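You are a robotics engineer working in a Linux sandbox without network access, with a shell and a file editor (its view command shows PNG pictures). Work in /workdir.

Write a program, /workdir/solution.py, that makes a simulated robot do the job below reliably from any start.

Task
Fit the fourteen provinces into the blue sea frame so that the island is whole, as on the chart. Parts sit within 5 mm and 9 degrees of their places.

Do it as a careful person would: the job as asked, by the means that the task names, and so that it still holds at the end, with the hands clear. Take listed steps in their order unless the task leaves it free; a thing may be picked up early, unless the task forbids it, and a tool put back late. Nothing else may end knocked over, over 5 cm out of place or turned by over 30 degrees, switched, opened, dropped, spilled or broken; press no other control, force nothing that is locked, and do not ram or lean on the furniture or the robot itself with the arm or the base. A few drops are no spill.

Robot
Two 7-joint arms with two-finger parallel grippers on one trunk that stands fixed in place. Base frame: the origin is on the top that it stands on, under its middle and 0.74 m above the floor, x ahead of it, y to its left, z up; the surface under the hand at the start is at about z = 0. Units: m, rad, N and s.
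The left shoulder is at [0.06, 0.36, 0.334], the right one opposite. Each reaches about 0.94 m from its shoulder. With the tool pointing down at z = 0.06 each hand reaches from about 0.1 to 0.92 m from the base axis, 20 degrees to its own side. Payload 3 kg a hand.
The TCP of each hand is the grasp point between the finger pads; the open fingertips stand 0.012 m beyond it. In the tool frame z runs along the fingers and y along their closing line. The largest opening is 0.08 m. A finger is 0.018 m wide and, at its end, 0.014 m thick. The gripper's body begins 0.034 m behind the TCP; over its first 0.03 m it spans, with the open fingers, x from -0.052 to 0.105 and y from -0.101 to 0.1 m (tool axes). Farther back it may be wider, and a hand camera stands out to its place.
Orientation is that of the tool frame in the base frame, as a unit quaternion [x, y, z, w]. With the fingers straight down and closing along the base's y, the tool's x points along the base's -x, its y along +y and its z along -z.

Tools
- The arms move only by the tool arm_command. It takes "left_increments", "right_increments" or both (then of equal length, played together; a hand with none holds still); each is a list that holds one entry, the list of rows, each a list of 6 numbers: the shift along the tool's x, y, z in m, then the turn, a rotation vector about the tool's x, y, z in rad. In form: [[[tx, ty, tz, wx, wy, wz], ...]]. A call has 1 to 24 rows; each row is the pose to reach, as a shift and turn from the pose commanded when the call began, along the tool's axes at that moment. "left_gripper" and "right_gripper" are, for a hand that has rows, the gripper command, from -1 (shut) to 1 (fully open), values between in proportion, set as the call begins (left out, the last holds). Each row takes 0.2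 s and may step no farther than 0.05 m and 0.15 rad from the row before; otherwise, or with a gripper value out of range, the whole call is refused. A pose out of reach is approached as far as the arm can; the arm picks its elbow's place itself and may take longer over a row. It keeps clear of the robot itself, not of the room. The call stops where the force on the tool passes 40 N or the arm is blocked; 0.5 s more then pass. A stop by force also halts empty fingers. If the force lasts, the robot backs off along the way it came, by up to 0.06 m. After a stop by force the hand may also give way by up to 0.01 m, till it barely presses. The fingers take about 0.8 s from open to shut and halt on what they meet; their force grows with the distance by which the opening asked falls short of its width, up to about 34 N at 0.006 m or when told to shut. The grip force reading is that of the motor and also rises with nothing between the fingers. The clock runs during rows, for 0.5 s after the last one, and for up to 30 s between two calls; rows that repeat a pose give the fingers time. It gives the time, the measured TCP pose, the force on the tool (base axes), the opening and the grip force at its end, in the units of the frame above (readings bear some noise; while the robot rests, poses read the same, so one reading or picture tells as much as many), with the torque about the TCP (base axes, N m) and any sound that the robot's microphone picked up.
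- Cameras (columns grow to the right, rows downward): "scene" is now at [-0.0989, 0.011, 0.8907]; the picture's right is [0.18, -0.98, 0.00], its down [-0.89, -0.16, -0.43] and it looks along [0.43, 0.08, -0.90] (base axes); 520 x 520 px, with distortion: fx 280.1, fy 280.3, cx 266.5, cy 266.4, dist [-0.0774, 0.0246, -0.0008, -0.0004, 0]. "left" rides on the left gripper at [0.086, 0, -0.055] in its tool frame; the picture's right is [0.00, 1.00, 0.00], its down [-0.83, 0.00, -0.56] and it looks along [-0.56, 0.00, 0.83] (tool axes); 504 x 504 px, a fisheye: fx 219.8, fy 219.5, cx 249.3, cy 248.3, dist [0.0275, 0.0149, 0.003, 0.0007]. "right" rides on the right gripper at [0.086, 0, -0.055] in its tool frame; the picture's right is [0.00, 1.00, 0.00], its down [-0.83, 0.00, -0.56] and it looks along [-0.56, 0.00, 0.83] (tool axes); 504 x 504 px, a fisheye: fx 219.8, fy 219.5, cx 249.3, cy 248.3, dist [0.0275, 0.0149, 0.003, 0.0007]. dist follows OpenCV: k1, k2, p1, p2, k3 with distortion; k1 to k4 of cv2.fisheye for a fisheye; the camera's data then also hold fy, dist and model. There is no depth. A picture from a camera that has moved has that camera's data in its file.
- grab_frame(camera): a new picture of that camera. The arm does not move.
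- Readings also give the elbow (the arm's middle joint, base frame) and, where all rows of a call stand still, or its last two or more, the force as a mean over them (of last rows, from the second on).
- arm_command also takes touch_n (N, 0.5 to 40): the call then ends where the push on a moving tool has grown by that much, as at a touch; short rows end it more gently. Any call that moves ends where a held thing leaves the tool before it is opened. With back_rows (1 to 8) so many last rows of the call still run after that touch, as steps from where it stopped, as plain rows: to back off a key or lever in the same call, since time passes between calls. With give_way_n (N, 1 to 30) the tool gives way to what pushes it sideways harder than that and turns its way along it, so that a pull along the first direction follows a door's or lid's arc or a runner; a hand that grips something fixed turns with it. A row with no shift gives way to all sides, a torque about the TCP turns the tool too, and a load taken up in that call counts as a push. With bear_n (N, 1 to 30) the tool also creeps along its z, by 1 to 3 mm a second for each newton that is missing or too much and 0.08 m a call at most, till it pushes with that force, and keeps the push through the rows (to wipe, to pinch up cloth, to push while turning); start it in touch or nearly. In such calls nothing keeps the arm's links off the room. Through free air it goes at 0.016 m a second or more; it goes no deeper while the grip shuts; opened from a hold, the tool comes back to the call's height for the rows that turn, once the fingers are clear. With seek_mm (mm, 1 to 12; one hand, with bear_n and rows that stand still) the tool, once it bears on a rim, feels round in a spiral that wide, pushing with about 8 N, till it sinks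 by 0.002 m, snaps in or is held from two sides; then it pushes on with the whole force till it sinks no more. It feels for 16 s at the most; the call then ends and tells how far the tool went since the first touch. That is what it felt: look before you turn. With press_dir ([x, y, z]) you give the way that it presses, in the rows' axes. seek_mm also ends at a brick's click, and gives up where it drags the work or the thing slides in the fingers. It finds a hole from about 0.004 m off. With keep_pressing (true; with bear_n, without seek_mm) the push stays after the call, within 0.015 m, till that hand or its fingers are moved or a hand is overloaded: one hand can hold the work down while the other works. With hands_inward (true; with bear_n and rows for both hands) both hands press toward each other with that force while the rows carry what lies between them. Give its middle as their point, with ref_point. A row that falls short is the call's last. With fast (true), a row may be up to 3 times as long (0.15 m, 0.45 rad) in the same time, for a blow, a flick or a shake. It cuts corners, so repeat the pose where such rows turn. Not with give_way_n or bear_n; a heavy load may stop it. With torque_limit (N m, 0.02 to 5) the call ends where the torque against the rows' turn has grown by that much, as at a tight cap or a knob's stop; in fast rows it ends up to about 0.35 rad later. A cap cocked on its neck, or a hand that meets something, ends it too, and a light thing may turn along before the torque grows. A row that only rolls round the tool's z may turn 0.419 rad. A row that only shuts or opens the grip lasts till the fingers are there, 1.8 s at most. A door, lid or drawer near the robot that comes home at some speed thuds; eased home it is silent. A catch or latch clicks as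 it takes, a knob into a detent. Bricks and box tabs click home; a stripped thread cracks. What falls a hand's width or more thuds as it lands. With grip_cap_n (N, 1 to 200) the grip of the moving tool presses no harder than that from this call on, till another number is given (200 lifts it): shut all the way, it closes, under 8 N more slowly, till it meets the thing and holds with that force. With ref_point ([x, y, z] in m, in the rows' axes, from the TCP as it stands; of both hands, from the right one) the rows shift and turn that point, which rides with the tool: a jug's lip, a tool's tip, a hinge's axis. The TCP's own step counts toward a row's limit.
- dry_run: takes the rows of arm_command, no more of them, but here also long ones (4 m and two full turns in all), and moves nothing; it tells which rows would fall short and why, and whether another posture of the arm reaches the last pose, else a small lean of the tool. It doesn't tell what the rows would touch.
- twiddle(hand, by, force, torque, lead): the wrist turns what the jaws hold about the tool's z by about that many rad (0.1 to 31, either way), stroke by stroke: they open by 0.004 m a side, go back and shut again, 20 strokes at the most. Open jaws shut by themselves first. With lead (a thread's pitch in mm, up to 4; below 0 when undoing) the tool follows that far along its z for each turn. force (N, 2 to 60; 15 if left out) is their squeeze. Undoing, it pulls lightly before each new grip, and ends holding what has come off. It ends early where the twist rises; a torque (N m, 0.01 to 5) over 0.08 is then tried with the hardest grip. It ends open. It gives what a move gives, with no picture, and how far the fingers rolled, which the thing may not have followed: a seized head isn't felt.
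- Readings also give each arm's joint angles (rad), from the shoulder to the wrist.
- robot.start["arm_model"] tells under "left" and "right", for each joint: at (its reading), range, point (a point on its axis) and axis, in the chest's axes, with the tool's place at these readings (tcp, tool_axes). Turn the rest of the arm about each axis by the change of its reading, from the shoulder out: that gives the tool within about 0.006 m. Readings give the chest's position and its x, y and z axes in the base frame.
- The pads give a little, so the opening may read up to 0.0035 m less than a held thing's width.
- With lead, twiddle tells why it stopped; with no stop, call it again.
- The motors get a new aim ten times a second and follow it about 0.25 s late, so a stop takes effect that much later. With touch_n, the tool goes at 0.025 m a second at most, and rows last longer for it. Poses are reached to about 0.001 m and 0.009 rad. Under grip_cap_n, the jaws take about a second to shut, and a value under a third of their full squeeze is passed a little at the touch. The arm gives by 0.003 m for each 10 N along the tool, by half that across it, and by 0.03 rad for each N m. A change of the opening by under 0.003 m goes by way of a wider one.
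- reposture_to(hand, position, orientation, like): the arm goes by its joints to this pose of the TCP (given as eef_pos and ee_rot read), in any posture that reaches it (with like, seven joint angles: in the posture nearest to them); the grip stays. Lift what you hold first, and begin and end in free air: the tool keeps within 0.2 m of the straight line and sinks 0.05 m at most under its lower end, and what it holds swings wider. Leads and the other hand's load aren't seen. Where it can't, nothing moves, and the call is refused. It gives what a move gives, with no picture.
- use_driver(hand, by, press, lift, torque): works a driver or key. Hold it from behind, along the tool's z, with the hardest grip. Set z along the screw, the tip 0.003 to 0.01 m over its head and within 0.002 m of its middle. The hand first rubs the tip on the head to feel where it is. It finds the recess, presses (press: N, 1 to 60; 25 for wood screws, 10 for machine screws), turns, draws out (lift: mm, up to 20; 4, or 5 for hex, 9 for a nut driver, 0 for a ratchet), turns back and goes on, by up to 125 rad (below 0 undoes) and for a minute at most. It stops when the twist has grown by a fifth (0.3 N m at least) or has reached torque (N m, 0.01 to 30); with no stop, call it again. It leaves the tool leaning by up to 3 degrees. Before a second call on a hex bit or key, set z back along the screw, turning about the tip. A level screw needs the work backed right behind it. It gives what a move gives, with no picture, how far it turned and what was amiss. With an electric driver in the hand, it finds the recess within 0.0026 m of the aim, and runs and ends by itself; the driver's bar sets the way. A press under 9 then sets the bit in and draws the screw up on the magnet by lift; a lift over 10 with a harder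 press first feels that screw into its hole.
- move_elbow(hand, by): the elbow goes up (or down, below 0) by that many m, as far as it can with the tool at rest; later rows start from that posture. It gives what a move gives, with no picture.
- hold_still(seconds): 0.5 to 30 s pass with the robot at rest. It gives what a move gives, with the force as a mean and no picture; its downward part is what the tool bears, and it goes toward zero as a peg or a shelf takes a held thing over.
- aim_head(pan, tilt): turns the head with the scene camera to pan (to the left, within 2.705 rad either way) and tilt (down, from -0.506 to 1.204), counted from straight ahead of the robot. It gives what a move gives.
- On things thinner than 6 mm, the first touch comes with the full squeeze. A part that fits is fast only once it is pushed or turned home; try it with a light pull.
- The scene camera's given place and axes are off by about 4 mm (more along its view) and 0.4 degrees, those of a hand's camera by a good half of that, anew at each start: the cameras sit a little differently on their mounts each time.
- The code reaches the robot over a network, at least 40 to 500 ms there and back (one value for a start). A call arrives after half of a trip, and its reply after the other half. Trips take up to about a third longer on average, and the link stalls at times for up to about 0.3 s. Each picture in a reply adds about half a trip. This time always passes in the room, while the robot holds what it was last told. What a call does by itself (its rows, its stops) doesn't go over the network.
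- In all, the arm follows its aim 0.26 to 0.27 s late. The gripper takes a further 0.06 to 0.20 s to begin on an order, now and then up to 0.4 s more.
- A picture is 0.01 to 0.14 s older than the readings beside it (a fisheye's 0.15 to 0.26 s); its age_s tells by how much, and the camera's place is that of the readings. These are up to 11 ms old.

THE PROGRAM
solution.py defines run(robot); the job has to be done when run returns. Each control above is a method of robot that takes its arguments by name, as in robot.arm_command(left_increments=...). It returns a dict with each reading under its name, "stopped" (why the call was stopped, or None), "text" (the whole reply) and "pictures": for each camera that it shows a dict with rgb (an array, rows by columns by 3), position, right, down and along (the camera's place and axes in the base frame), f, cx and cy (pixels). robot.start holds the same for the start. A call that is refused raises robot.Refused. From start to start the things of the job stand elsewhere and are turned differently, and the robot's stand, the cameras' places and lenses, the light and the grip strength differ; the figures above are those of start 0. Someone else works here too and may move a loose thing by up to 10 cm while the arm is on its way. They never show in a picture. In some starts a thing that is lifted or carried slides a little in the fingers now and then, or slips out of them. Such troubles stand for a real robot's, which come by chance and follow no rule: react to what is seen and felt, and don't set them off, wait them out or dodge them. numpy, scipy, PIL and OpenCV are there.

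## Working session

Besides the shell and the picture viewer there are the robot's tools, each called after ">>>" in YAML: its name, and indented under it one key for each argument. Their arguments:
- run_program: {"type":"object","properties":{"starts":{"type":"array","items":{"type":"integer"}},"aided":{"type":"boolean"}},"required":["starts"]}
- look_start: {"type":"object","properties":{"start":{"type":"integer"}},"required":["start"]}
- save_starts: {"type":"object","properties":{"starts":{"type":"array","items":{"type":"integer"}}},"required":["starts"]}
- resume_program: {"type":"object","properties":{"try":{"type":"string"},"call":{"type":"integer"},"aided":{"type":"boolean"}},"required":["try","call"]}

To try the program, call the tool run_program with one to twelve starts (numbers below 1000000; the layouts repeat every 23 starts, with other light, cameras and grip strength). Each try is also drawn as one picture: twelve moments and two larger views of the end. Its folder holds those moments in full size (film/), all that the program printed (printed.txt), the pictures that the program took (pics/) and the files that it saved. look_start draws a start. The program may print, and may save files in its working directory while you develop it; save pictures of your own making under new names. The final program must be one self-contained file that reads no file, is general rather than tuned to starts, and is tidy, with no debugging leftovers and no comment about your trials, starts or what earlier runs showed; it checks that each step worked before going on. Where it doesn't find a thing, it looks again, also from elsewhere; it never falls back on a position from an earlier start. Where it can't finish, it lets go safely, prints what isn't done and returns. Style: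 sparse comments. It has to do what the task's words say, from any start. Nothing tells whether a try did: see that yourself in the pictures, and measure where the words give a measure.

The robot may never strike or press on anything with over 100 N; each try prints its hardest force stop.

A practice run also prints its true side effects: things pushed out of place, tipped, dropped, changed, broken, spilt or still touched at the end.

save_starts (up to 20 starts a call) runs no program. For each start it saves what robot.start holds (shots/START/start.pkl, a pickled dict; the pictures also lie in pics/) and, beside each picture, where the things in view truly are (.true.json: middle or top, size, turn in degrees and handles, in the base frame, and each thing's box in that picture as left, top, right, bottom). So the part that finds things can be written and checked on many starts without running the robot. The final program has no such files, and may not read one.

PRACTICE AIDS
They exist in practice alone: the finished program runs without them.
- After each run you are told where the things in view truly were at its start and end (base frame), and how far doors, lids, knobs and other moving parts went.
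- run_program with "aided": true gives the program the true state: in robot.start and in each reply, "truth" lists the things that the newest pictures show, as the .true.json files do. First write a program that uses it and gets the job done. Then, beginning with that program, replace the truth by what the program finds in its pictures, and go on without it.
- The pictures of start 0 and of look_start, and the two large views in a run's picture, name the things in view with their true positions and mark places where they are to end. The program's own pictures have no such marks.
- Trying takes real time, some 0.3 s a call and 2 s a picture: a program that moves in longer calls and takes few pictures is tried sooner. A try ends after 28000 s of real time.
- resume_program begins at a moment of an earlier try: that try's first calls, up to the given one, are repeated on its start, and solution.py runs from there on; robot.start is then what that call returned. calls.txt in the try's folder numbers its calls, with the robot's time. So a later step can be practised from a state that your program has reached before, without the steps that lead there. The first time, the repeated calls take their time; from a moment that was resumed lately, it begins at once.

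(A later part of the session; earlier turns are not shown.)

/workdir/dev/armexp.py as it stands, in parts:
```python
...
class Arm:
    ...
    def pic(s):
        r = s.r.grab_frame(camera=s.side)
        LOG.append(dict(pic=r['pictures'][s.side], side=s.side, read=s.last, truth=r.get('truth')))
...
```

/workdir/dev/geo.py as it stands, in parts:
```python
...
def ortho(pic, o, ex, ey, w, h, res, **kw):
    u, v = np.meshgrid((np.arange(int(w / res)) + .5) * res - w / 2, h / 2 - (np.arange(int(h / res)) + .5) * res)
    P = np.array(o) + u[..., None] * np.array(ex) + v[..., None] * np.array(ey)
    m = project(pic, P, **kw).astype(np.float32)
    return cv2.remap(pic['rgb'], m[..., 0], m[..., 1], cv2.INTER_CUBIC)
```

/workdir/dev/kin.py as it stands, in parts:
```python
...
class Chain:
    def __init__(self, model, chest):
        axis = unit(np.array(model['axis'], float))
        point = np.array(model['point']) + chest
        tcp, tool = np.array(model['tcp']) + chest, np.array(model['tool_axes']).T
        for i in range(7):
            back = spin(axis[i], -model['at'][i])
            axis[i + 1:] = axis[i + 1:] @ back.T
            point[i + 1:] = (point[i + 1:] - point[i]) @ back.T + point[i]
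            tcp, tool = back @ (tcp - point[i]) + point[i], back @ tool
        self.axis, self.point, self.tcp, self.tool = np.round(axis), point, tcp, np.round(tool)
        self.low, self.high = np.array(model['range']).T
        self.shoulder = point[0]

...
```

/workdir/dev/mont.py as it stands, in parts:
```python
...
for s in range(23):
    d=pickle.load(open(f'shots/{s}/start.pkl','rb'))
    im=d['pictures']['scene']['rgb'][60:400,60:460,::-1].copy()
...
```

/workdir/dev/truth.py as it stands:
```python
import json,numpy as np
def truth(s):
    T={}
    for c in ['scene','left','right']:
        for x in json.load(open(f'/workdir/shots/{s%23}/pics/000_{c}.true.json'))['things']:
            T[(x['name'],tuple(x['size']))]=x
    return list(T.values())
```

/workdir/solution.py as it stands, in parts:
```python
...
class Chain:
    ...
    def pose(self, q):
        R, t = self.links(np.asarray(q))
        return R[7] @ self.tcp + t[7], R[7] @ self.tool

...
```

View /workdir/dev/m0.png

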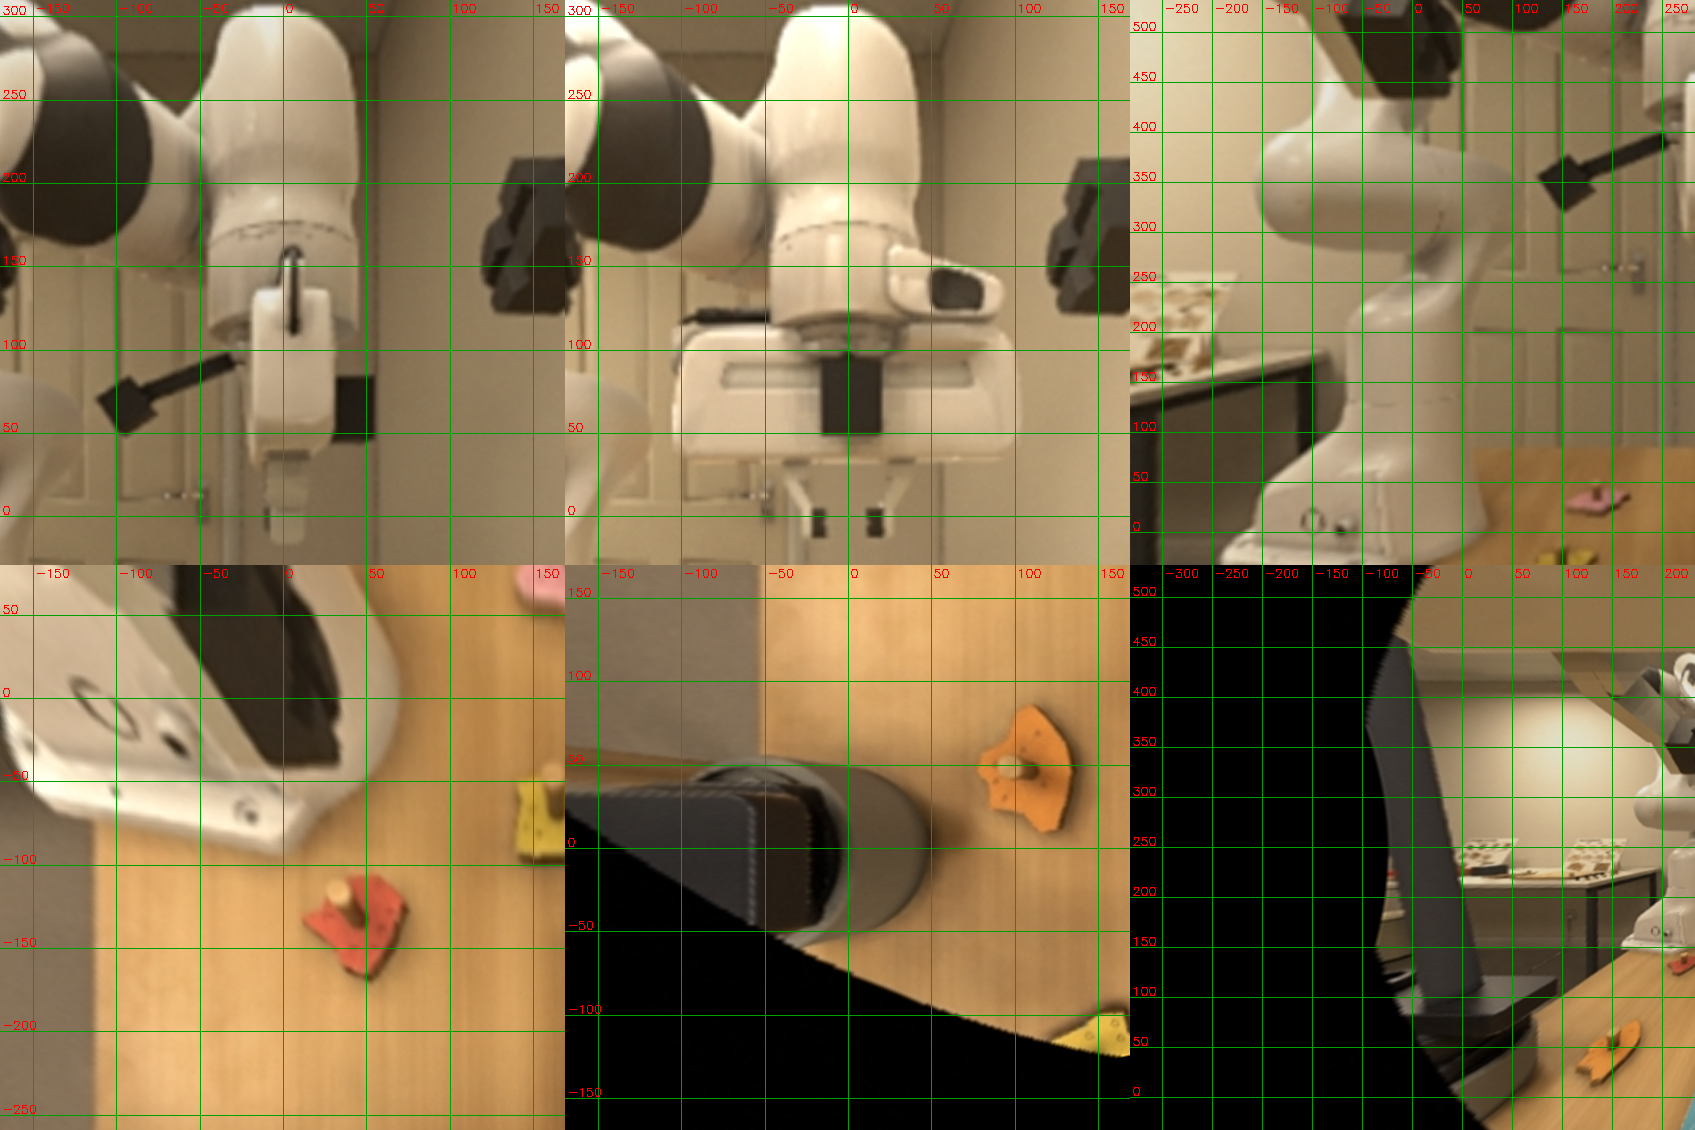

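```bash
cd /workdir; python3 - <<'E'
import sys; sys.path.insert(0,'dev')
from geo import *
L=pickle.load(open('runs/005_start0/log.pkl','rb'))
P=[l['pic'] for l in L if 'pic' in l]
# frame axes: yaw -90 -> local x = -Y, local y = +X
a=ortho(P[4],[.337,.09,.018],[0,-1,0],[1,0,0],.3,.22,.0004)
# chart plane by triangulating its corners
def ray(pic,uv):
    K=np.array([[pic['f'],0,pic['cx']],[0,pic['fy'],pic['cy']],[0,0,1]])
    n=cv2.fisheye.undistortPoints(np.array([[uv]],float),K,pic['dist'])[0,0]
    d=n[0]*pic['right']+n[1]*pic['down']+pic['along']; return d/np.linalg.norm(d)
for uv in [(117,160),(378,162),(100,362),(395,368)]:
    d=ray(P[1],uv); o=P[1]['position']
    y=-0.12 if uv[0]<250 else 0.30
    print(o+d*(y-o[1])/d[1])
t=np.radians(58)
b=ortho(P[1],[.545+.15*np.cos(t),.09,.15*np.sin(t)+.005],[0,-1,0],[np.cos(t),0,np.sin(t)],.45,.33,.0006)
print(a.shape,b.shape)
cv2.imwrite('dev/m0.png',np.hstack([a[:549,:749],b[:549,:749]])[...,::-1])
E
```

```text
[ 0.5445 -0.12    0.0052]
[ 0.5511  0.3    -0.0014]
[ 0.6914 -0.12    0.273 ]
[0.7007 0.3    0.2799]
(550, 749, 3) (550, 750, 3)
```

View /workdir/dev/m0.png

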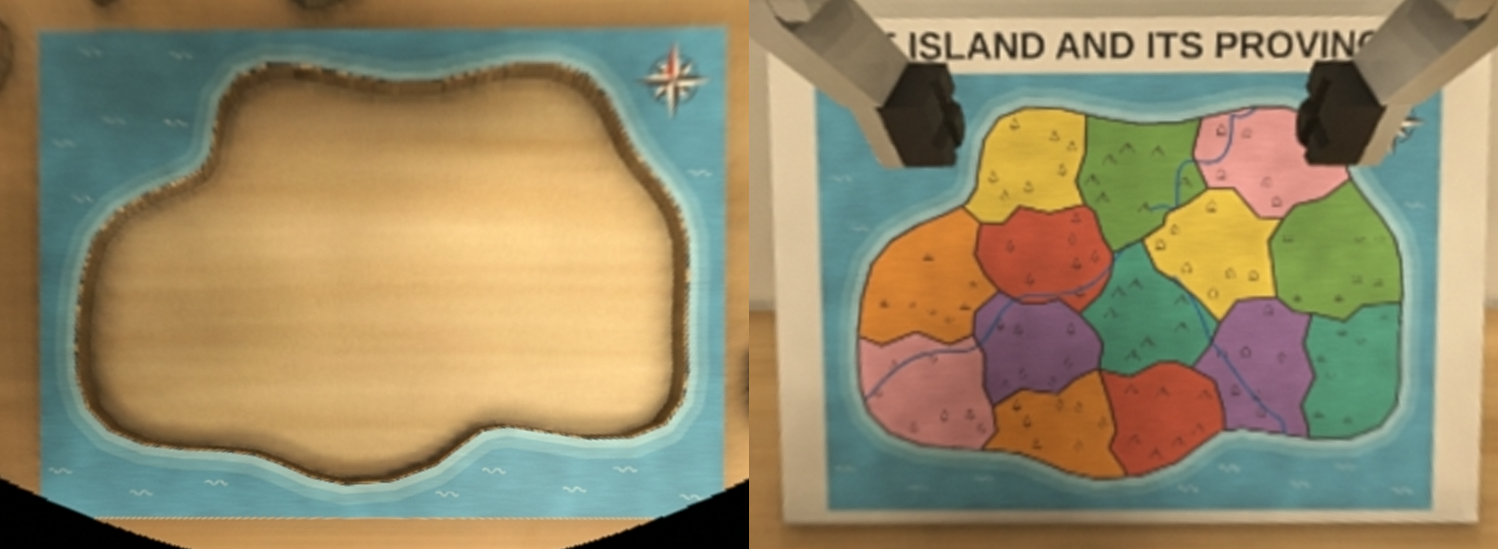

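```bash
cd /workdir; python3 - <<'E'
import sys; sys.path.insert(0,'dev')
from geo import *
ims=[]
for s in [3,5,13,14,17,20,22,8,9,10,16,0]:
    d=pickle.load(open(f'shots/{s}/start.pkl','rb'))
    im=np.ascontiguousarray(ortho(d['pictures']['scene'],[.45,-.5,0],[0,-1,0],[1,0,0],1.0,.9,.0025)[...,::-1])
    for k in range(1,10):
        cv2.putText(im,'%.1f'%(-k*.1),(k*40-15,355),0,0.35,(0,0,0)); cv2.putText(im,'%.1f'%(.9-k*.1),(0,k*40+4),0,0.35,(0,0,0))
    cv2.putText(im,str(s),(25,20),0,0.7,(0,0,255),2); ims.append(im)
cv2.imwrite('dev/m0.png',np.vstack([np.hstack(ims[r*4:r*4+4]) for r in range(3)]))
E
```

```text
(no output)
```

View /workdir/dev/m0.png

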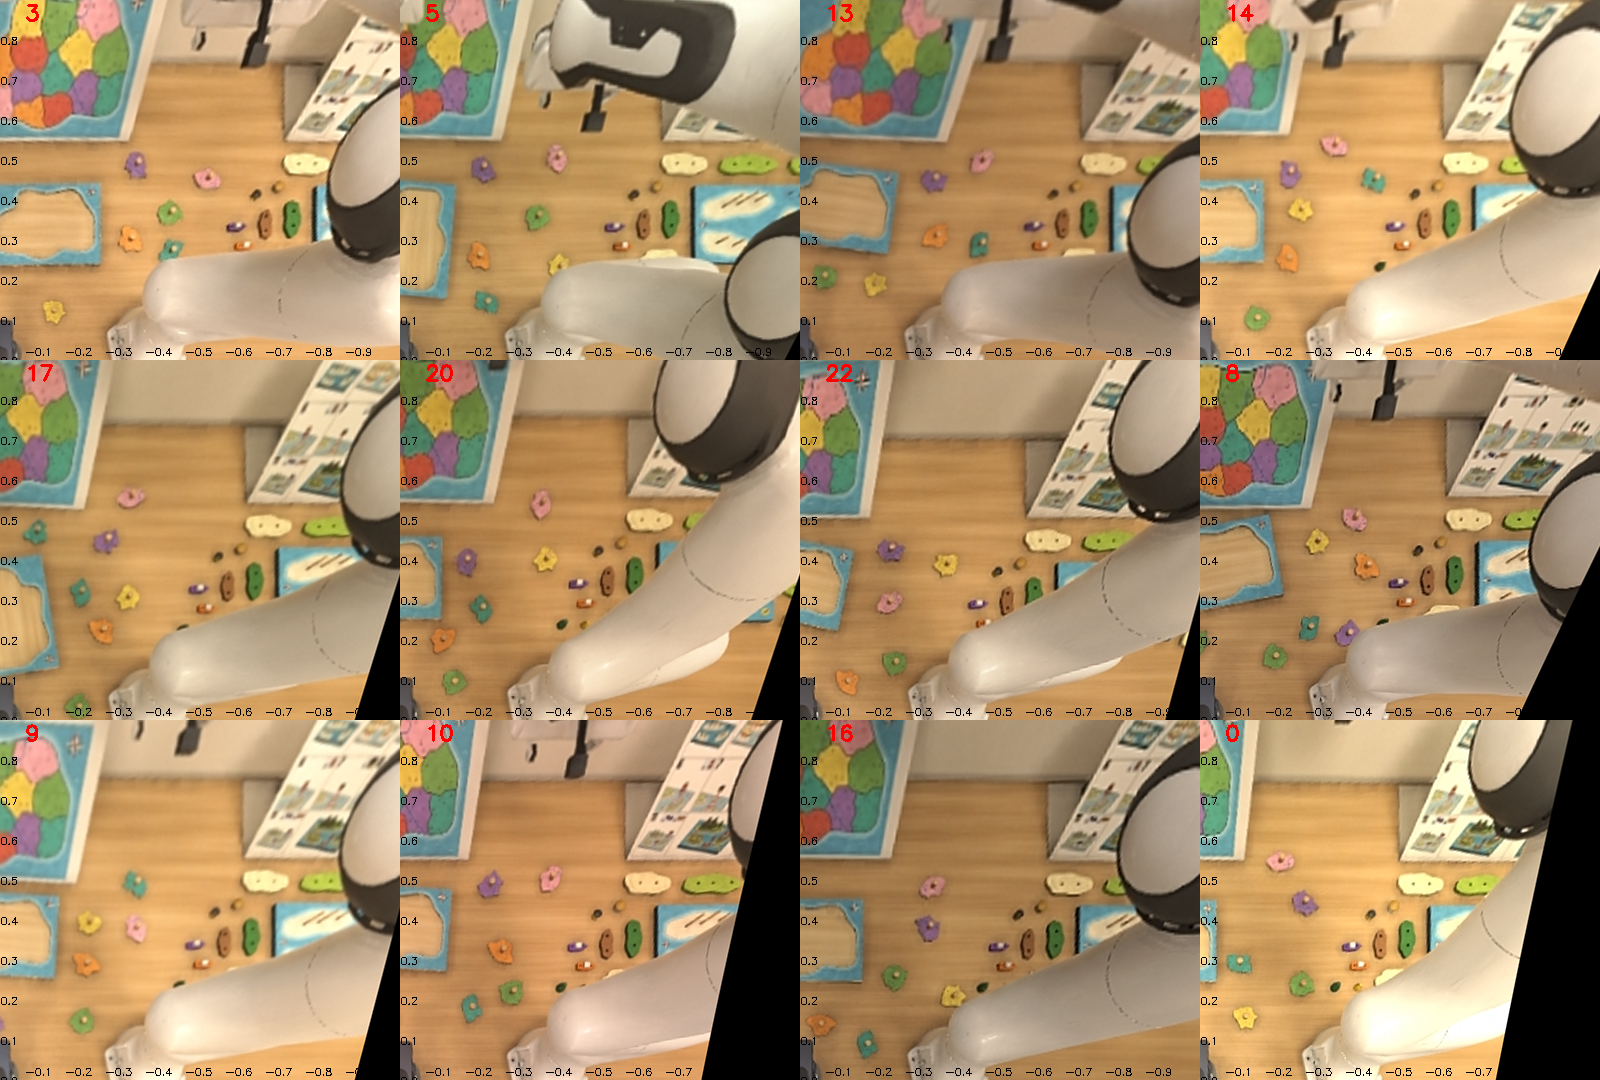

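```bash
mkdir -p /workdir/src; cd /workdir/src; cat > a_head.py <<'E'
"""Fits the fourteen provinces of the island puzzle into the sea frame.

The hand cameras find the frame, the chart and the pieces by their outlines. Each piece is taken by its
knob, measured in the hand, and lowered into its place by touch; a piece that no single grip can bring
there is set down and taken anew.
"""
import cv2
import numpy as np
from scipy.optimize import least_squares
from scipy.spatial.distance import cdist
from scipy.spatial.transform import Rotation

E
cat > c_geom.py <<'E'
UP = np.array([0.0, 0.0, 1.0])


def unit(v):
    return v / np.maximum(np.linalg.norm(v, axis=-1, keepdims=True), 1e-12)


def dot(a, b):
    return np.sum(a * b, axis=-1)


def wrap(a):
    return (a + np.pi) % (2 * np.pi) - np.pi


def spin(axis, angle):
    k = np.cross(np.eye(3), axis)
    a = np.asarray(angle, float)[..., None, None]
    return np.eye(3) + np.sin(a) * k + (1 - np.cos(a)) * (k @ k)


def angle_about(axis, a, b):
    return np.arctan2(dot(axis, np.cross(a, b)), dot(a, b))


def hand_axes(yaw, lean=0.0):
    """Fingers down; a positive lean raises the camera's side."""
    return spin(UP, yaw) @ np.diag([-1.0, 1.0, -1.0]) @ spin([0, 1, 0], lean)


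def rigid(R, p):
    T = np.eye(4)
    T[:3, :3], T[:3, 3] = R, p
    return T


def level(x, y, z, yaw):
    return rigid(spin(UP, yaw), [x, y, z])


def nudge(v):
    return rigid(Rotation.from_rotvec(v[3:]).as_matrix(), v[:3])


def raised(T, dz):
    return rigid(T[:3, :3], T[:3, 3] + dz * UP)


def apply(T, points):
    return points @ T[:3, :3].T + T[:3, 3]


def yaw_of(T):
    return np.arctan2(T[1, 0] - T[0, 1], T[0, 0] + T[1, 1])


def tilt_of(T):
    return np.arccos(min(T[2, 2], 1.0))


def apart(A, B):
    """Distance and angle between two poses."""
    turn = np.arccos(np.clip((np.trace(A[:3, :3].T @ B[:3, :3]) - 1) / 2, -1, 1))
    return np.linalg.norm(A[:3, 3] - B[:3, 3]), turn


inv = np.linalg.inv


E
cat > d_arm.py <<'E'
# The right arm, stretched upward, as rods (link, end, end, radius) in mm from its foot.
ARM_RODS = [
    (0, (0, -22, 0), (0, 22, 0), 72), (0, (0, -8, 65), (0, 8, 65), 64), (0, (0, 0, 110), (0, 0, 140), 58),
    (0, (-90, -15, 5), (-90, 15, 5), 66), (0, (-45, 0, 55), (-45, 0, 55), 62),
    (1, (0, 0, 170), (0, 0, 200), 56), (1, (0, -15, 230), (0, -72, 334), 56), (1, (0, -36, 334), (0, 0, 334), 56),
    (2, (0, 36, 334), (0, 72, 334), 56), (2, (0, 60, 365), (0, 10, 446), 56), (2, (0, 0, 480), (0, 0, 520), 56),
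    (3, (0, 0, 555), (82, 56, 650), 57), (4, (82, 0, 650), (82, -56, 650), 57), (4, (55, -40, 685), (0, 0, 750), 57),
    (5, (0, 0, 785), (0, 0, 825), 57), (5, (0, 55, 865), (0, 85, 990), 40), (5, (0, 80, 1034), (0, 40, 1034), 50),
    (6, (0, 0, 1034), (-44, 0, 1034), 48), (6, (-88, 0, 995), (-88, 0, 1060), 46),
    (7, (-88, 0, 1085), (-88, 0, 1100), 45)]
# The hand, in mm along the tool's axes; the fingers come last.
HAND_RODS = [
    ((0, -77, -58), (0, 77, -58), 25), ((0, -77, -82), (0, 77, -82), 26), ((0, -65, -118), (0, 65, -118), 28),
    ((-10, 90, -46), (10, 90, -46), 12), ((-10, -90, -46), (10, -90, -46), 12),
    ((-40, -5, -55), (-40, 5, -55), 13), ((-40, -5, -71), (-40, 5, -71), 13),
    ((88, 0, -66), (88, 0, -66), 19), ((40, 0, -90), (65, 0, -78), 10)]
FINGER_RODS = [((0, 23, -1), (0, 35, -24), 11), ((0, -23, -1), (0, -35, -24), 11)]
MAST_RODS = [((0, 0, 10), (0, 0, 70), 52), ((-15, 0, 110), (-150, 0, 850), 32), ((-110, 0, 900), (-110, 0, 900), 90)]
BODY_MARGIN, CHART_MARGIN = 0.03, 0.02
CHART_HALF_WIDTH, CHART_DEPTH, CHART_HEIGHT, CHART_LEAN = 0.21, 0.193, 0.27, np.radians(62)


def beads(a, b, radius):
    count = int(np.ceil(np.linalg.norm(np.subtract(b, a)) / (0.8 * radius))) + 1
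    return np.c_[np.linspace(a, b, count), np.full(count, radius)] / 1000


MAST = np.vstack([beads(*rod) for rod in MAST_RODS])


class Room:
    """What the arms have to keep clear of, as far as it has been seen."""

    def __init__(self):
        self.chart = None
        self.knobs = np.zeros((0, 3))
        self.span = None

    def distance(self, p):
        if self.chart is None:
            return p[..., 2] - CHART_HEIGHT + np.maximum(0.4 - p[..., 0], 0)
        x, y, z = np.moveaxis(apply(inv(self.chart), p), -1, 0)
        face = np.maximum(-y * np.sin(CHART_LEAN) + z * np.cos(CHART_LEAN), z - CHART_HEIGHT)
        side = np.abs(x) - CHART_HALF_WIDTH
        # Beside the pieces, the chart's row of the table may hold other tall things.
        if self.span is not None:
            side = np.minimum(side, np.minimum(p[..., 1] - self.span[0], self.span[1] - p[..., 1]))
        wedge = np.hypot(np.maximum(face, 0), np.maximum(side, 0)) + np.minimum(np.maximum(face, side), 0)
        return np.minimum(wedge, CHART_DEPTH + 0.09 - y)


class Chain:
    """Kinematics and clearances of one arm."""

    def __init__(self, model, chest, room):
        axis = unit(np.array(model['axis'], float))
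        point = np.array(model['point']) + chest
        tcp, tool = np.array(model['tcp']) + chest, np.array(model['tool_axes']).T
        for i in range(7):
            back = spin(axis[i], -model['at'][i])
            axis[i + 1:] = axis[i + 1:] @ back.T
            point[i + 1:] = (point[i + 1:] - point[i]) @ back.T + point[i]
            tcp, tool = back @ (tcp - point[i]) + point[i], back @ tool
        self.axis, self.point, self.tcp, self.tool = np.round(axis), point, tcp, np.round(tool)
        self.low, self.high = np.array(model['range']).T + [[0.025], [-0.025]]
        self.foot = point[0] * [1, 1, 0]
        self.outward = np.sign(self.foot[1])
        self.room = room
        self.others = MAST
        parts = [(k, beads(*rod) * [1, -self.outward, 1, 1] + [*self.foot, 0]) for k, *rod in ARM_RODS]
        parts += [(k, beads(*rod) + [*tcp, 0]) for k, rods in ((7, HAND_RODS), (8, FINGER_RODS)) for rod in rods]
        self.link = np.concatenate([[k] * len(b) for k, b in parts])
        shape = np.vstack([b for _, b in parts])
        self.centre, self.radius = shape[:, :3], shape[:, 3]

    def links(self, q):
        R, t = [np.broadcast_to(np.eye(3), q.shape[:-1] + (3, 3))], [np.zeros(q.shape[:-1] + (3,))]
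        for i in range(7):
            turned = R[-1] @ spin(self.axis[i], q[..., i])
            t.append(t[-1] + (R[-1] - turned) @ self.point[i])
            R.append(turned)
        return R, t

    def forward(self, q):
        R, t = self.links(q)
        return R[7] @ self.tool, R[7] @ self.tcp + t[7]

    def balls(self, q):
        R, t = self.links(q)
        return np.concatenate([self.centre[self.link == k] @ np.swapaxes(R[min(k, 7)], -1, -2)
                               + t[min(k, 7)][..., None, :] for k in range(9)], -2)

    def slack(self, q, floor=None):
        """Room to spare for each posture; with floor, the fingers too must stay above that height."""
        if len(q) > 400:
            return np.concatenate([self.slack(q[i:i + 400], floor) for i in range(0, len(q), 400)])
        balls, r = self.balls(q), self.radius
        far, wrist, trunk, body = self.link >= 3, self.link >= 5, self.link <= 2, (self.link >= 5) & (self.link < 8)
        a, b = balls[:, wrist], balls[:, trunk]
        squares = dot(a, a)[:, :, None] + dot(b, b)[:, None] - 2 * a @ np.swapaxes(b, 1, 2)
        own = (np.sqrt(np.maximum(squares, 0)) - r[trunk]).min(2) - r[wrist]
        rest = (cdist(balls[:, far].reshape(-1, 3), self.others[:, :3]) - self.others[:, 3]).min(1)
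        height = balls[..., 2] - r
        gaps = [own - BODY_MARGIN, rest.reshape(len(q), -1) - r[far] - BODY_MARGIN,
                self.room.distance(balls[:, far]) - r[far] - CHART_MARGIN,
                balls[:, far, 0] - r[far] + 0.3, height[:, far & (self.link < 7)] - 0.07,
                3 * (height[:, body] - 0.024) if floor is None else 3 * (height[:, wrist] - floor),
                np.minimum(q - self.low, self.high - q) / 4]
        if len(self.room.knobs):
            near = cdist(balls[:, body].reshape(-1, 3), self.room.knobs).min(1)
            gaps.append(3 * (near.reshape(len(q), -1) - r[body] - 0.013))
        return np.min([g.min(1) for g in gaps], 0)

    def postures(self, R, p, swings):
        """The arm's postures (..., swing, 8, 7) for tool poses, nan where there is none.

        A swing turns the wrist about the tool's axis, away from the line to the arm's foot.
        """
        inward = np.einsum('...ij,...i->...j', R, (self.foot - p) * [1, 1, 0])
        q7 = wrap(-self.axis[6, 2] * np.arctan2(inward[..., 1], inward[..., 0])[..., None] + swings)
        link6 = (R @ self.tool.T)[..., None, :, :] @ spin(self.axis[6], -q7)
        a6, a7 = link6[..., 1], link6[..., 2]
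        span = (p - self.point[0])[..., None, :] + link6 @ (self.point[4] - self.tcp)
        upper, fore = self.point[3] - self.point[0], self.point[4] - self.point[3]
        bend = (dot(span, span) - upper @ upper - fore @ fore) / (2 * np.linalg.norm(upper) * np.linalg.norm(fore))
        found = []
        with np.errstate(invalid='ignore'):
            q4 = np.arccos(bend) + angle_about(self.axis[3], fore, upper)
            rise = (spin(self.axis[3], -q4) @ upper + fore)[..., 2]
            flat = span - a6 * dot(span, a6)[..., None]
            off = np.arccos(rise / np.linalg.norm(flat, axis=-1))[..., None]
            for side in (1, -1):
                a5 = unit(flat) * np.cos(off) + side * np.cross(a6, unit(flat)) * np.sin(off)
                a4 = unit(np.cross(span, a5))
                a3 = a5 * np.cos(q4)[..., None] - np.cross(a4, a5) * np.sin(q4)[..., None]
                for a2 in (unit(np.cross(UP, a3)), unit(np.cross(a3, UP))):
                    q = np.stack([np.arctan2(-a2[..., 0], a2[..., 1]), angle_about(a2, UP, a3), angle_about(a3, a2, a4),
                                  q4, angle_about(a5, a4, a6), angle_about(a6, a5, a7)], -1) * self.axis[:6].sum(1)
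                    found += [np.concatenate([q, last[..., None]], -1) for last in (q7, q7 - 2 * np.pi)]
            q = np.stack(found, -2)
            q[~((q > self.low) & (q < self.high)).all(-1) | (np.abs(q[..., 2]) > 2.0)] = np.nan
        return q

    def settle(self, q, R, p, rows=slice(None)):
        """The posture nearest to q that has the tool at a pose, in the given rows of the pose's error."""
        for _ in range(12):
            turns, shifts = self.links(q)
            now = turns[7] @ self.tcp + shifts[7]
            error = np.r_[p - now, Rotation.from_matrix(R @ (turns[7] @ self.tool).T).as_rotvec()][rows]
            if np.abs(error).max() < 1e-4:
                return q
            axes = np.array([turns[i] @ self.axis[i] for i in range(7)])
            pivots = np.array([turns[i] @ self.point[i] + shifts[i] for i in range(7)])
            ease = np.clip(np.minimum(q - self.low, self.high - q) / 0.15, 0.05, 1)
            J = np.hstack([np.cross(axes, now - pivots), axes]).T[rows] * ease
            q = q + ease * (J.T @ np.linalg.solve(J @ J.T + 1e-6 * np.eye(len(J)), error))
        return None

    def passable(self, path, floor=None, least=0.0):
        steps = [np.linspace(a, b, int(np.abs(b - a).max() / 0.04) + 2) for a, b in zip(path, path[1:])]
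        return self.slack(np.vstack(steps), floor).min() >= least

    def route(self, start, goal, floor, rng):
        """Postures from start to goal with clear straight joint moves between them, or None."""
        least = min(0.004, self.slack(np.array([start, goal]), floor).min() - 0.002)
        if self.passable([start, goal], floor, least):
            return [goal]
        low = np.maximum(np.minimum(start, goal) - 0.9, self.low)
        high = np.minimum(np.maximum(start, goal) + 0.9, self.high)
        trees = [[[start]], [[goal]]]
        for turn in range(700):
            aim, tips = rng.uniform(low, high), []
            for tree, stride in ((trees[turn % 2], 0.5), (trees[1 - turn % 2], np.inf)):
                branch = min(tree, key=lambda b: np.linalg.norm(b[-1] - aim))
                aim = branch[-1] + (aim - branch[-1]) * min(1, stride / np.linalg.norm(aim - branch[-1]))
                if not self.passable([branch[-1], aim], floor, least):
                    break
                tips.append(branch + [aim])
                tree.append(tips[-1])
            if len(tips) == 2:
                path = tips[turn % 2] + tips[1 - turn % 2][-2::-1]
                short, i = [], 0
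                while i < len(path) - 1:
                    i = next(j for j in range(len(path) - 1, i, -1)
                             if j == i + 1 or self.passable([path[i], path[j]], floor, least))
                    short.append(path[i])
                return short
        return None


E
cd /workdir; cat > dev/feas.py <<'E'
import sys,pickle,time; sys.path.insert(0,'dev')
exec(''.join(open('src/'+f).read() for f in ['a_head.py','c_geom.py','d_arm.py']))
from truth import *
np.set_printoptions(precision=3, suppress=True, linewidth=180)
d=pickle.load(open('shots/0/start.pkl','rb'))
room=Room()
A={s:Chain(d['arm_model'][s],np.array(d['chest position']),room) for s in ['left','right']}
park=np.array([-1.57,-0.4,0,2.3,0,1.24,0])
for s,o in (('left','right'),('right','left')):
    A[s].others=np.vstack([MAST,np.c_[A[o].balls(park),A[o].radius]]); print(len(A[s].radius),A[s].forward(park)[1])
room.chart=level(0.9,0,0,-np.pi/2)
print('boundary',A['left'].slack(np.array([[-0.23,0.099,0.497,2.967,2.635,-0.099,0.768],[-1.241,-0.574,1.663,3.0,0.949,0.916,-0.63],[-1.417,0.209,1.285,2.859,2.391,-0.298,-2.15]])))
yaws=np.arange(24)*np.pi/12
def best(a,p,leans,sw):
    out=[]
    for l in leans:
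        R=hand_axes(yaws,l); q=a.postures(R,np.tile(p+[0,0,0.0225+0.005*abs(l)],(24,1)),sw)
        ok=~np.isnan(q[...,0]); s=np.full(ok.shape,-1.0)
        if ok.any(): s[ok]=a.slack(q[ok])
        out.append(s.max((1,2)))
    return np.array(out)
if __name__=='__main__':
  for s in range(23):
    T=truth(s); ch=[x for x in T if x['name']=='island chart']
    if ch: c=ch[0]; room.chart=level(*c['centre'][:2],0,np.radians(c['yaw']))@level(0,-0.0965,0,0)
    else: room.chart=level(0.545,0.45,0,-np.pi/2)
    P=np.array([x['centre'] for x in T if 'prov' in x['name']]); room.knobs=P*[1,1,0]+[0,0,0.022]
    for p in P*[1,1,0]:
        e=[(best(a,p,[0],np.linspace(-.6,.6,7))>0).sum() for a in A.values()]
        if max(e)<3:
            t=time.time(); leans=[0,-.2,.2,-.4,.4,.6]
            b=[best(a,p,leans,np.arange(-24,24)*np.pi/24) for a in A.values()]
            print(s,p[:2],e,'L',(b[0]>0).sum(1),'%.3f'%b[0].max(),'R',(b[1]>0).sum(1),'%.3f'%b[1].max(),'%.1fs'%(time.time()-t), 'XXXX' if max(b[0].max(),b[1].max())<0.003 else '')
E
python3 dev/feas.py
```

```text
106 [0.06  0.791 0.404]
106 [ 0.06  -0.791  0.404]
boundary [0.011 0.003 0.012]
0 [0.116 0.044] [np.int64(0), np.int64(0)] L [0 6 0 6 1 7] 0.016 R [0 6 0 6 1 7] 0.016 2.1s 
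0 [0.235 0.429] [np.int64(0), np.int64(0)] L [13 13 16 10 10 11] 0.052 R [0 0 0 1 0 3] 0.018 0.8s 
0 [0.112 0.22 ] [np.int64(0), np.int64(0)] L [0 6 0 6 2 5] 0.018 R [0 6 0 6 2 7] 0.018 1.1s 
1 [0.157 0.472] [np.int64(0), np.int64(0)] L [1 5 0 7 3 7] 0.022 R [0 0 0 0 0 0] -0.052 0.6s 
1 [0.051 0.513] [np.int64(0), np.int64(0)] L [1 5 0 6 2 7] 0.022 R [0 0 0 0 0 0] -0.086 0.4s 
1 [0.065 0.186] [np.int64(0), np.int64(0)] L [9 6 6 5 5 6] 0.030 R [9 4 5 5 7 5] 0.024 1.4s 
1 [ 0.113 -0.056] [np.int64(0), np.int64(0)] L [0 5 0 5 1 7] 0.017 R [0 5 0 5 1 7] 0.018 2.2s 
2 [0.129 0.017] [np.int64(0), np.int64(0)] L [0 6 0 6 2 8] 0.021 R [0 6 0 6 2 8] 0.021 1.6s 
3 [0.229 0.309] [np.int64(0), np.int64(0)] L [9 9 8 9 9 9] 0.042 R [0 7 4 9 9 8] 0.040 1.0s 
3 [0.627 0.161] [np.int64(0), np.int64(0)] L [0 0 0 3 0 0] 0.013 R [0 0 0 1 0 0] 0.008 0.8s 
3 [ 0.268 -0.424] [np.int64(0), np.int64(0)] L [0 5 4 5 5 7] 0.034 R [24 24 24 19 21 18] 0.062 0.9s 
4 [0.207 0.287] [np.int64(0), np.int64(0)] L [6 7 3 8 8 8] 0.028 R [0 7 3 8 8 8] 0.033 1.0s 
4 [0.083 0.594] [np.int64(0), np.int64(0)] L [24 24 24 22 22 20] 0.062 R [0 0 0 0 0 0] -1.000 0.8s 
5 [ 0.23  -0.405] [np.int64(0), np.int64(0)] L [0 1 0 3 2 3] 0.034 R [9 9 9 9 9 9] 0.041 0.8s 
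5 [0.087 0.068] [np.int64(0), np.int64(0)] L [0 0 0 6 0 2] 0.003 R [0 0 0 6 0 2] 0.003 1.8s 
6 [0.12  0.234] [np.int64(0), np.int64(0)] L [0 2 0 5 0 2] 0.012 R [0 2 0 5 0 3] 0.012 0.7s 
6 [ 0.07  -0.223] [np.int64(0), np.int64(0)] L [0 0 0 3 0 0] 0.006 R [0 0 0 2 0 0] 0.006 0.7s 
6 [0.265 0.513] [np.int64(0), np.int64(0)] L [24 24 24 23 23 22] 0.067 R [0 0 0 0 0 0] -1.000 0.8s 
6 [ 0.558 -0.235] [np.int64(2), np.int64(2)] L [2 4 1 3 1 4] 0.020 R [2 7 2 7 3 9] 0.026 0.9s 
7 [0.145 0.572] [np.int64(0), np.int64(0)] L [24 24 24 22 22 19] 0.062 R [0 0 0 0 0 0] -1.000 0.9s 
7 [0.174 0.442] [np.int64(0), np.int64(0)] L [0 5 0 6 0 5] 0.016 R [0 0 0 0 0 0] -0.021 0.6s 
7 [0.095 0.233] [np.int64(0), np.int64(0)] L [0 0 0 1 0 0] 0.002 R [0 0 0 1 0 0] 0.002 0.6s XXXX
8 [0.291 0.412] [np.int64(0), np.int64(0)] L [24 24 24 21 22 21] 0.062 R [0 9 7 6 7 7] 0.041 0.8s 
8 [ 0.2   -0.364] [np.int64(0), np.int64(0)] L [0 1 0 3 0 3] 0.020 R [0 5 0 5 0 4] 0.020 0.5s 
9 [0.157 0.255] [np.int64(0), np.int64(0)] L [0 5 0 7 2 6] 0.018 R [0 5 0 7 2 7] 0.018 1.1s 
9 [0.128 0.018] [np.int64(0), np.int64(0)] L [0 6 0 6 2 8] 0.020 R [0 6 0 6 2 8] 0.020 2.0s 
10 [0.064 0.144] [np.int64(0), np.int64(0)] L [10  8 10  5  6  4] 0.024 R [0 7 8 5 7 4] 0.023 1.1s 
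10 [0.244 0.396] [np.int64(0), np.int64(0)] L [13 13 16  9 10 10] 0.053 R [0 3 1 4 4 4] 0.034 0.8s 
11 [0.099 0.471] [np.int64(0), np.int64(0)] L [0 0 0 0 0 0] -0.012 R [0 0 0 0 0 0] -0.066 0.4s XXXX
11 [0.219 0.51 ] [np.int64(0), np.int64(0)] L [24 24 24 22 22 19] 0.062 R [0 0 0 0 0 0] -1.000 0.8s 
12 [0.044 0.132] [np.int64(0), np.int64(0)] L [5 6 1 5 4 3] 0.024 R [0 2 1 5 5 3] 0.024 1.4s 
12 [0.282 0.453] [np.int64(0), np.int64(0)] L [24 24 24 22 22 20] 0.062 R [0 0 0 4 3 5] 0.032 0.8s 
12 [0.572 0.51 ] [np.int64(0), np.int64(0)] L [0 1 0 6 1 1] 0.010 R [0 0 0 0 0 0] -1.000 0.5s 
12 [0.173 0.54 ] [np.int64(0), np.int64(0)] L [24 22 24 20 22 17] 0.060 R [0 0 0 0 0 0] -1.000 0.6s 
13 [0.169 0.27 ] [np.int64(0), np.int64(0)] L [0 6 0 5 0 5] 0.016 R [0 6 0 5 0 5] 0.016 0.6s 
13 [0.099 0.131] [np.int64(0), np.int64(0)] L [12 10 12  7  9  6] 0.041 R [11  9 11  7 10  6] 0.038 1.1s 
13 [ 0.282 -0.453] [np.int64(0), np.int64(0)] L [0 0 0 3 3 5] 0.032 R [24 24 24 21 22 20] 0.062 0.7s 
15 [0.145 0.237] [np.int64(0), np.int64(0)] L [0 6 0 6 2 7] 0.022 R [0 6 0 6 2 7] 0.022 0.7s 
15 [ 0.125 -0.02 ] [np.int64(0), np.int64(0)] L [0 6 0 6 2 7] 0.018 R [0 6 0 6 1 7] 0.018 1.3s 
15 [ 0.158 -0.27 ] [np.int64(0), np.int64(0)] L [0 0 0 4 0 0] 0.008 R [0 0 0 4 0 0] 0.008 0.6s 
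16 [ 0.202 -0.376] [np.int64(0), np.int64(0)] L [0 2 0 2 0 3] 0.014 R [0 5 0 6 0 6] 0.022 0.5s 
16 [ 0.085 -0.164] [np.int64(0), np.int64(0)] L [14  8 14  6  8  4] 0.025 R [13 10 17  6  8  4] 0.034 1.0s 
17 [ 0.036 -0.186] [np.int64(0), np.int64(0)] L [0 1 3 3 4 2] 0.018 R [7 4 5 4 5 2] 0.025 0.8s 
17 [0.059 0.239] [np.int64(0), np.int64(0)] L [0 0 0 0 0 0] -0.008 R [0 0 0 0 0 0] -0.008 0.6s XXXX
18 [0.185 0.299] [np.int64(0), np.int64(0)] L [0 5 0 5 0 3] 0.016 R [0 5 0 5 0 3] 0.016 0.5s 
18 [ 0.143 -0.241] [np.int64(0), np.int64(0)] L [0 6 0 6 1 6] 0.018 R [0 6 0 6 1 6] 0.018 0.6s 
20 [ 0.085 -0.136] [np.int64(0), np.int64(0)] L [ 9  8 10  7 11  5] 0.030 R [ 9  9 11  7  9  5] 0.034 1.0s 
20 [0.233 0.462] [np.int64(0), np.int64(0)] L [23 19 22 16 17 13] 0.064 R [0 0 0 0 0 1] 0.007 0.5s 
21 [0.221 0.554] [np.int64(0), np.int64(0)] L [24 24 24 21 23 22] 0.065 R [0 0 0 0 0 0] -1.000 0.7s 
21 [0.19  0.457] [np.int64(0), np.int64(0)] L [6 7 3 6 7 8] 0.025 R [0 0 0 0 0 0] -0.026 0.4s 
21 [0.203 0.353] [np.int64(0), np.int64(0)] L [0 5 0 6 1 7] 0.023 R [0 3 0 4 1 5] 0.023 0.5s 
22 [0.197 0.295] [np.int64(0), np.int64(0)] L [5 6 0 5 2 8] 0.024 R [0 6 0 5 2 8] 0.024 0.6s 
22 [ 0.088 -0.11 ] [np.int64(0), np.int64(0)] L [6 6 1 8 6 6] 0.028 R [6 6 1 7 5 6] 0.028 1.1s 
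22 [0.068 0.219] [np.int64(0), np.int64(0)] L [0 1 0 3 0 0] 0.010 R [0 1 0 4 0 3] 0.010 0.6s 
22 [ 0.131 -0.231] [np.int64(0), np.int64(0)] L [0 5 0 7 2 7] 0.019 R [0 5 0 7 2 6] 0.019 0.6s 
22 [0.092 0.135] [np.int64(0), np.int64(0)] L [10  9 12  7  9  6] 0.038 R [10  8 11  7 11  6] 0.034 1.0s 
```

```bash
cd /workdir; cat > dev/exp5.py <<'E'
import pickle, time
np.set_printoptions(precision=3, suppress=True, linewidth=200)
class H(Chain):
    def __init__(s, robot, side, room):
        super().__init__(robot.start['arm_model'][side], np.array(robot.start['chest position']), room)
        s.robot, s.side = robot, side; s.read(robot.start); s.rng = np.random.default_rng(0)
    def read(s, r):
        s.last = r; s.q = np.array(r[s.side + '_joint angles'])
        s.pose = rigid(Rotation.from_quat(r[s.side + '_ee_rot']).as_matrix(), r[s.side + '_eef_pos'])
    def rep(s, q):
        R, p = s.forward(q)
        try: s.read(s.robot.reposture_to(hand=s.side, position=p.tolist(), orientation=Rotation.from_matrix(R).as_quat().tolist(), like=q.tolist()))
        except s.robot.Refused as e:
            print('REFUSED', q, s.slack(np.linspace(s.q, q, 20)).min(), e); return False
        if np.abs(s.q - q).max() > 0.15: print('OTHER', q, s.q)
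        return True
    def travel(s, q, floor=0.045):
        s.others = np.vstack([MAST, np.c_[s.mate.balls(s.mate.q), s.mate.radius]])
        path = s.route(s.q, q, floor, s.rng)
        if path is None: print('no route'); return False
        for b in path:
            a = s.q; n = int(np.abs(b - a)[:6].max() / 1.0) + 1
            for i in range(n):
                if not s.rep(a + (b - a) * (i + 1) / n): return False
        return True
    def rows(s, T, step=0.045, **kw):
        D = inv(s.pose) @ T; v = np.r_[D[:3, 3], Rotation.from_matrix(D[:3, :3]).as_rotvec()]
        n = int(max(1, np.ceil(np.linalg.norm(v[:3]) / step), np.ceil(np.linalg.norm(v[3:]) / 0.14)))
        s.read(s.robot.arm_command(**{s.side + '_increments': [[(v * (i + 1) / n).tolist() for i in range(n)]]}, **kw))
    def best(s, T, sw=np.arange(-24, 24) * np.pi / 24, w=0.002):
        s.others = np.vstack([MAST, np.c_[s.mate.balls(s.mate.q), s.mate.radius]])
        q = s.postures(T[:3, :3], T[:3, 3], sw).reshape(-1, 7); q = q[~np.isnan(q[:, 0])]
        if not len(q): return None
        c = np.minimum(s.slack(q), 0.04) - w * (np.abs(q[:, 2]) + np.abs(q[:, 4]) + np.abs(q[:, 1]))
        return q[np.argmax(c)]
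PARK = np.array([-1.57, -0.4, 0, 2.3, 0, 1.24, 0])
def setup(robot):
    room = Room(); L, R = H(robot, 'left', room), H(robot, 'right', room); L.mate, R.mate = R, L
    c = [x for x in robot.start['truth'] if x['name'] == 'island chart'][0]
    room.chart = level(*c['centre'][:2], 0, np.radians(c['yaw'])) @ level(0, -0.0965, 0, 0)
    for h in (L, R): h.rows(raised(h.pose, 0.36 - h.pose[2, 3]), **{h.side + '_gripper': -0.15}); h.travel(PARK, 0.3)
    return room, L, R
E
cat > dev/exp5b.py <<'E'
def run(robot):
    room, L, R = setup(robot)
    B = np.array([0.06, 0.36, 0]); out = []
    jobs = []
    for bear in (0, -0.8, -1.57, 0.8):
        for rel, lean in ((np.pi, 0), (np.pi, -0.25), (np.pi, -0.45), (np.pi + 0.4, -0.4), (np.pi - 0.4, -0.4), (0, 0.7), (1.57, 0)):
            if bear in (0, -1.57) or lean in (-0.45, 0.7): jobs.append((L, B, bear, rel, lean))
    for rel, lean in ((np.pi, 0), (np.pi, -0.45), (1.57, 0)): jobs.append((L, B * 0, 0.3, rel, lean)); jobs.append((L, B * 0, 1.3, rel, lean))
    for bear in (-0.8, -1.57):
        for rel, lean in ((np.pi, 0), (np.pi, -0.25), (np.pi, -0.45), (0, 0.7), (1.57, 0)): jobs.append((R, B, bear, rel, lean))
    last = L
    for h, C, bear, rel, lean in jobs:
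        if h is not last: last.travel(PARK); last = h
        u = np.array([np.cos(bear), np.sin(bear), 0]); Rm = hand_axes(bear + rel, lean)
        r0 = 0.14 if rel != 1.57 else 0.2
        q = h.best(rigid(Rm, C + u * r0 + [0, 0, 0.05]))
        if q is None: print('none', bear, rel, lean); continue
        for k in range(1, 6):
            if q is not None: q = h.settle(q, Rm, C + u * (r0 + 0.01 * k) + [0, 0, 0.05 + 0.005 * k])
        if q is None or h.slack(q[None])[0] < 0.01: print('no start', bear, rel, lean); continue
        if not h.travel(q): continue
        h.rows(rigid(Rm, C + u * (r0 + 0.03) + [0, 0, 0.05]))
        T = rigid(Rm, C + u * 0.06 + [0, 0, 0.05]); D = inv(h.pose) @ T
        why = robot.dry_run(**{h.side + '_increments': [[D[:3, 3].tolist() + [0, 0, 0]]]})['text']
        h.rows(T, step=0.01)
        print(h.side, C[:2], bear, '%.2f' % rel, lean, 'r %.3f' % np.linalg.norm(h.pose[:2, 3] - C[:2]), 'z %.3f' % h.pose[2, 3], 'slack', h.slack(h.q[None]), h.q, why[42:100], h.last['stopped'])
        out.append((h.side, h.q, h.mate.q, why))
        h.rows(rigid(Rm, C + u * (r0 + 0.05) + [0, 0, 0.08]))
    pickle.dump(out, open('bound.pkl', 'wb'))
E
cat src/a_head.py src/c_geom.py src/d_arm.py dev/exp5.py dev/exp5b.py > solution.py
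```

```text
(no output)
```

>>> run_program:
  starts: [14]
  aided: true

```text
start 14: the program ran to its end; ended at 151 s after 101 calls; force stops 0; side effects: none; picture: runs/008_start14/film.png
truly, at the start (base frame, m): blue sea frame middle [0.335, -0.018, 0.009], turned -90.0 degrees; yellow province piece middle [0.308, 0.314, 0.014], turned 179.0 degrees; green province piece middle [0.438, 0.422, 0.014], turned 169.0 degrees; pink province piece middle [0.53, -0.336, 0.014], turned 80.0 degrees; orange province piece middle [0.245, -0.223, 0.014], turned 154.0 degrees; purple province piece middle [0.249, 0.239, 0.014], turned 7.0 degrees; red province piece middle [0.313, 0.384, 0.014], turned 173.0 degrees; teal province piece middle [0.597, 0.31, 0.014], turned -110.0 degrees; yellow province piece middle [0.366, -0.251, 0.014], turned -73.0 degrees; green province piece middle [0.102, -0.141, 0.014], turned -56.0 degrees; pink province piece middle [0.489, 0.279, 0.014], turned 115.0 degrees; orange province piece middle [0.149, 0.065, 0.014], turned -79.0 degrees; red province piece middle [0.44, 0.179, 0.014], turned -104.0 degrees; purple province piece middle [0.457, -0.228, 0.014], turned 87.0 degrees; teal province piece middle [0.441, -0.434, 0.014], turned -25.0 degrees; island chart middle [0.652, -0.013, 0.133], turned -90.0 degrees
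truly, at the end (base frame, m): blue sea frame middle [0.335, -0.018, 0.009], turned -90.0 degrees; yellow province piece middle [0.308, 0.314, 0.014], turned 179.0 degrees; green province piece middle [0.438, 0.422, 0.014], turned 169.0 degrees; pink province piece middle [0.53, -0.336, 0.014], turned 80.0 degrees; orange province piece middle [0.245, -0.223, 0.014], turned 154.0 degrees; purple province piece middle [0.249, 0.239, 0.014], turned 7.0 degrees; red province piece middle [0.313, 0.384, 0.014], turned 173.0 degrees; teal province piece middle [0.597, 0.31, 0.014], turned -110.0 degrees; yellow province piece middle [0.366, -0.251, 0.014], turned -73.0 degrees; green province piece middle [0.102, -0.141, 0.014], turned -56.0 degrees; pink province piece middle [0.412, 0.32, 0.014], turned 117.0 degrees; orange province piece middle [0.149, 0.065, 0.014], turned -79.0 degrees; red province piece middle [0.44, 0.179, 0.014], turned -104.0 degrees; purple province piece middle [0.457, -0.228, 0.014], turned 87.0 degrees
0.873  3.016  1.772 -0.124  0.175] the arm would meet the robot's body; short by 0.142 m and  None
no start -0.8 3.141592653589793 -0.45
left [0.06 0.36] -0.8 0.00 0.7 r 0.146 z 0.050 slack [0.012] [ 2.313  0.421 -1.223  2.964  0.651  0.918 -0.466] the arm would meet the robot's body; short by 0.087 m and  None
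no start -1.57 3.141592653589793 0
no start -1.57 3.141592653589793 -0.25
no start -1.57 3.141592653589793 -0.45
no start -1.57 3.541592653589793 -0.4
no start -1.57 2.741592653589793 -0.4
no start -1.57 0 0.7
no start -1.57 1.57 0
no start 0.8 3.141592653589793 -0.45
left [0.06 0.36] 0.8 0.00 0.7 r 0.139 z 0.050 slack [0.006] [ 0.754  0.421 -1.251  2.988  0.672  0.909 -0.475] the arm would meet the robot's body; short by 0.077 m and  None
left [0. 0.] 0.3 3.14 0 r 0.081 z 0.051 slack [-0.041] [ 1.569  0.159 -0.03   2.896  0.066  0.089 -1.374] the arm would meet the robot's body; short by 0.022 m and  None
no start 1.3 3.141592653589793 0
left [0. 0.] 0.3 3.14 -0.45 r 0.065 z 0.049 slack [-0.025] [ 1.082  0.206  0.445  2.759  1.358  0.356 -2.649] the arm would meet the robot's body; short by 0.006 m and  None
none 1.3 3.141592653589793 -0.45
OTHER [ 1.041  0.055 -0.027  2.907  0.008  0.179 -3.407] [ 0.826  0.056  0.175  2.906 -0.049  0.182 -3.367]
left [0. 0.] 0.3 1.57 0 r 0.135 z 0.049 slack [-0.043] [ 1.168  0.157  0.126  2.913 -0.237  0.075 -2.882] the arm would meet the robot's body; short by 0.075 m and  None
no start 1.3 1.57 0
right [0.06 0.36] -0.8 3.14 0 r 0.157 z 0.049 slack [-0.009] [ 1.365  0.642  0.028  1.941 -0.044  0.557 -0.923]  the arm would meet the other arm; short by 0.097 m and 0. None
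right [0.06 0.36] -0.8 3.14 -0.25 r 0.144 z 0.050 slack [0.016] [ 1.061  0.665  0.325  2.012  0.068  0.36  -1.103]  the arm would meet the robot's body; short by 0.085 m and None
right [0.06 0.36] -0.8 3.14 -0.45 r 0.132 z 0.050 slack [0.015] [ 0.794  0.761  0.586  2.051  0.061  0.216 -1.201]  the arm would meet the robot's body; short by 0.073 m and None
right [0.06 0.36] -0.8 0.00 0.7 r 0.146 z 0.051 slack [0.015] [0.449 0.967 0.871 2.117 0.077 0.099 1.705]  the arm would meet the robot's body; short by 0.087 m and None
right [0.06 0.36] -0.8 1.57 0 r 0.210 z 0.050 slack [0.013] [ 1.302  0.578  0.017  2.061 -0.021  0.504  0.564]  the arm would meet the robot's body; short by 0.149 m and None
no start -1.57 3.141592653589793 0
no start -1.57 3.141592653589793 -0.25
no start -1.57 3.141592653589793 -0.45
no start -1.57 0 0.7
no start -1.57 1.57 0
```

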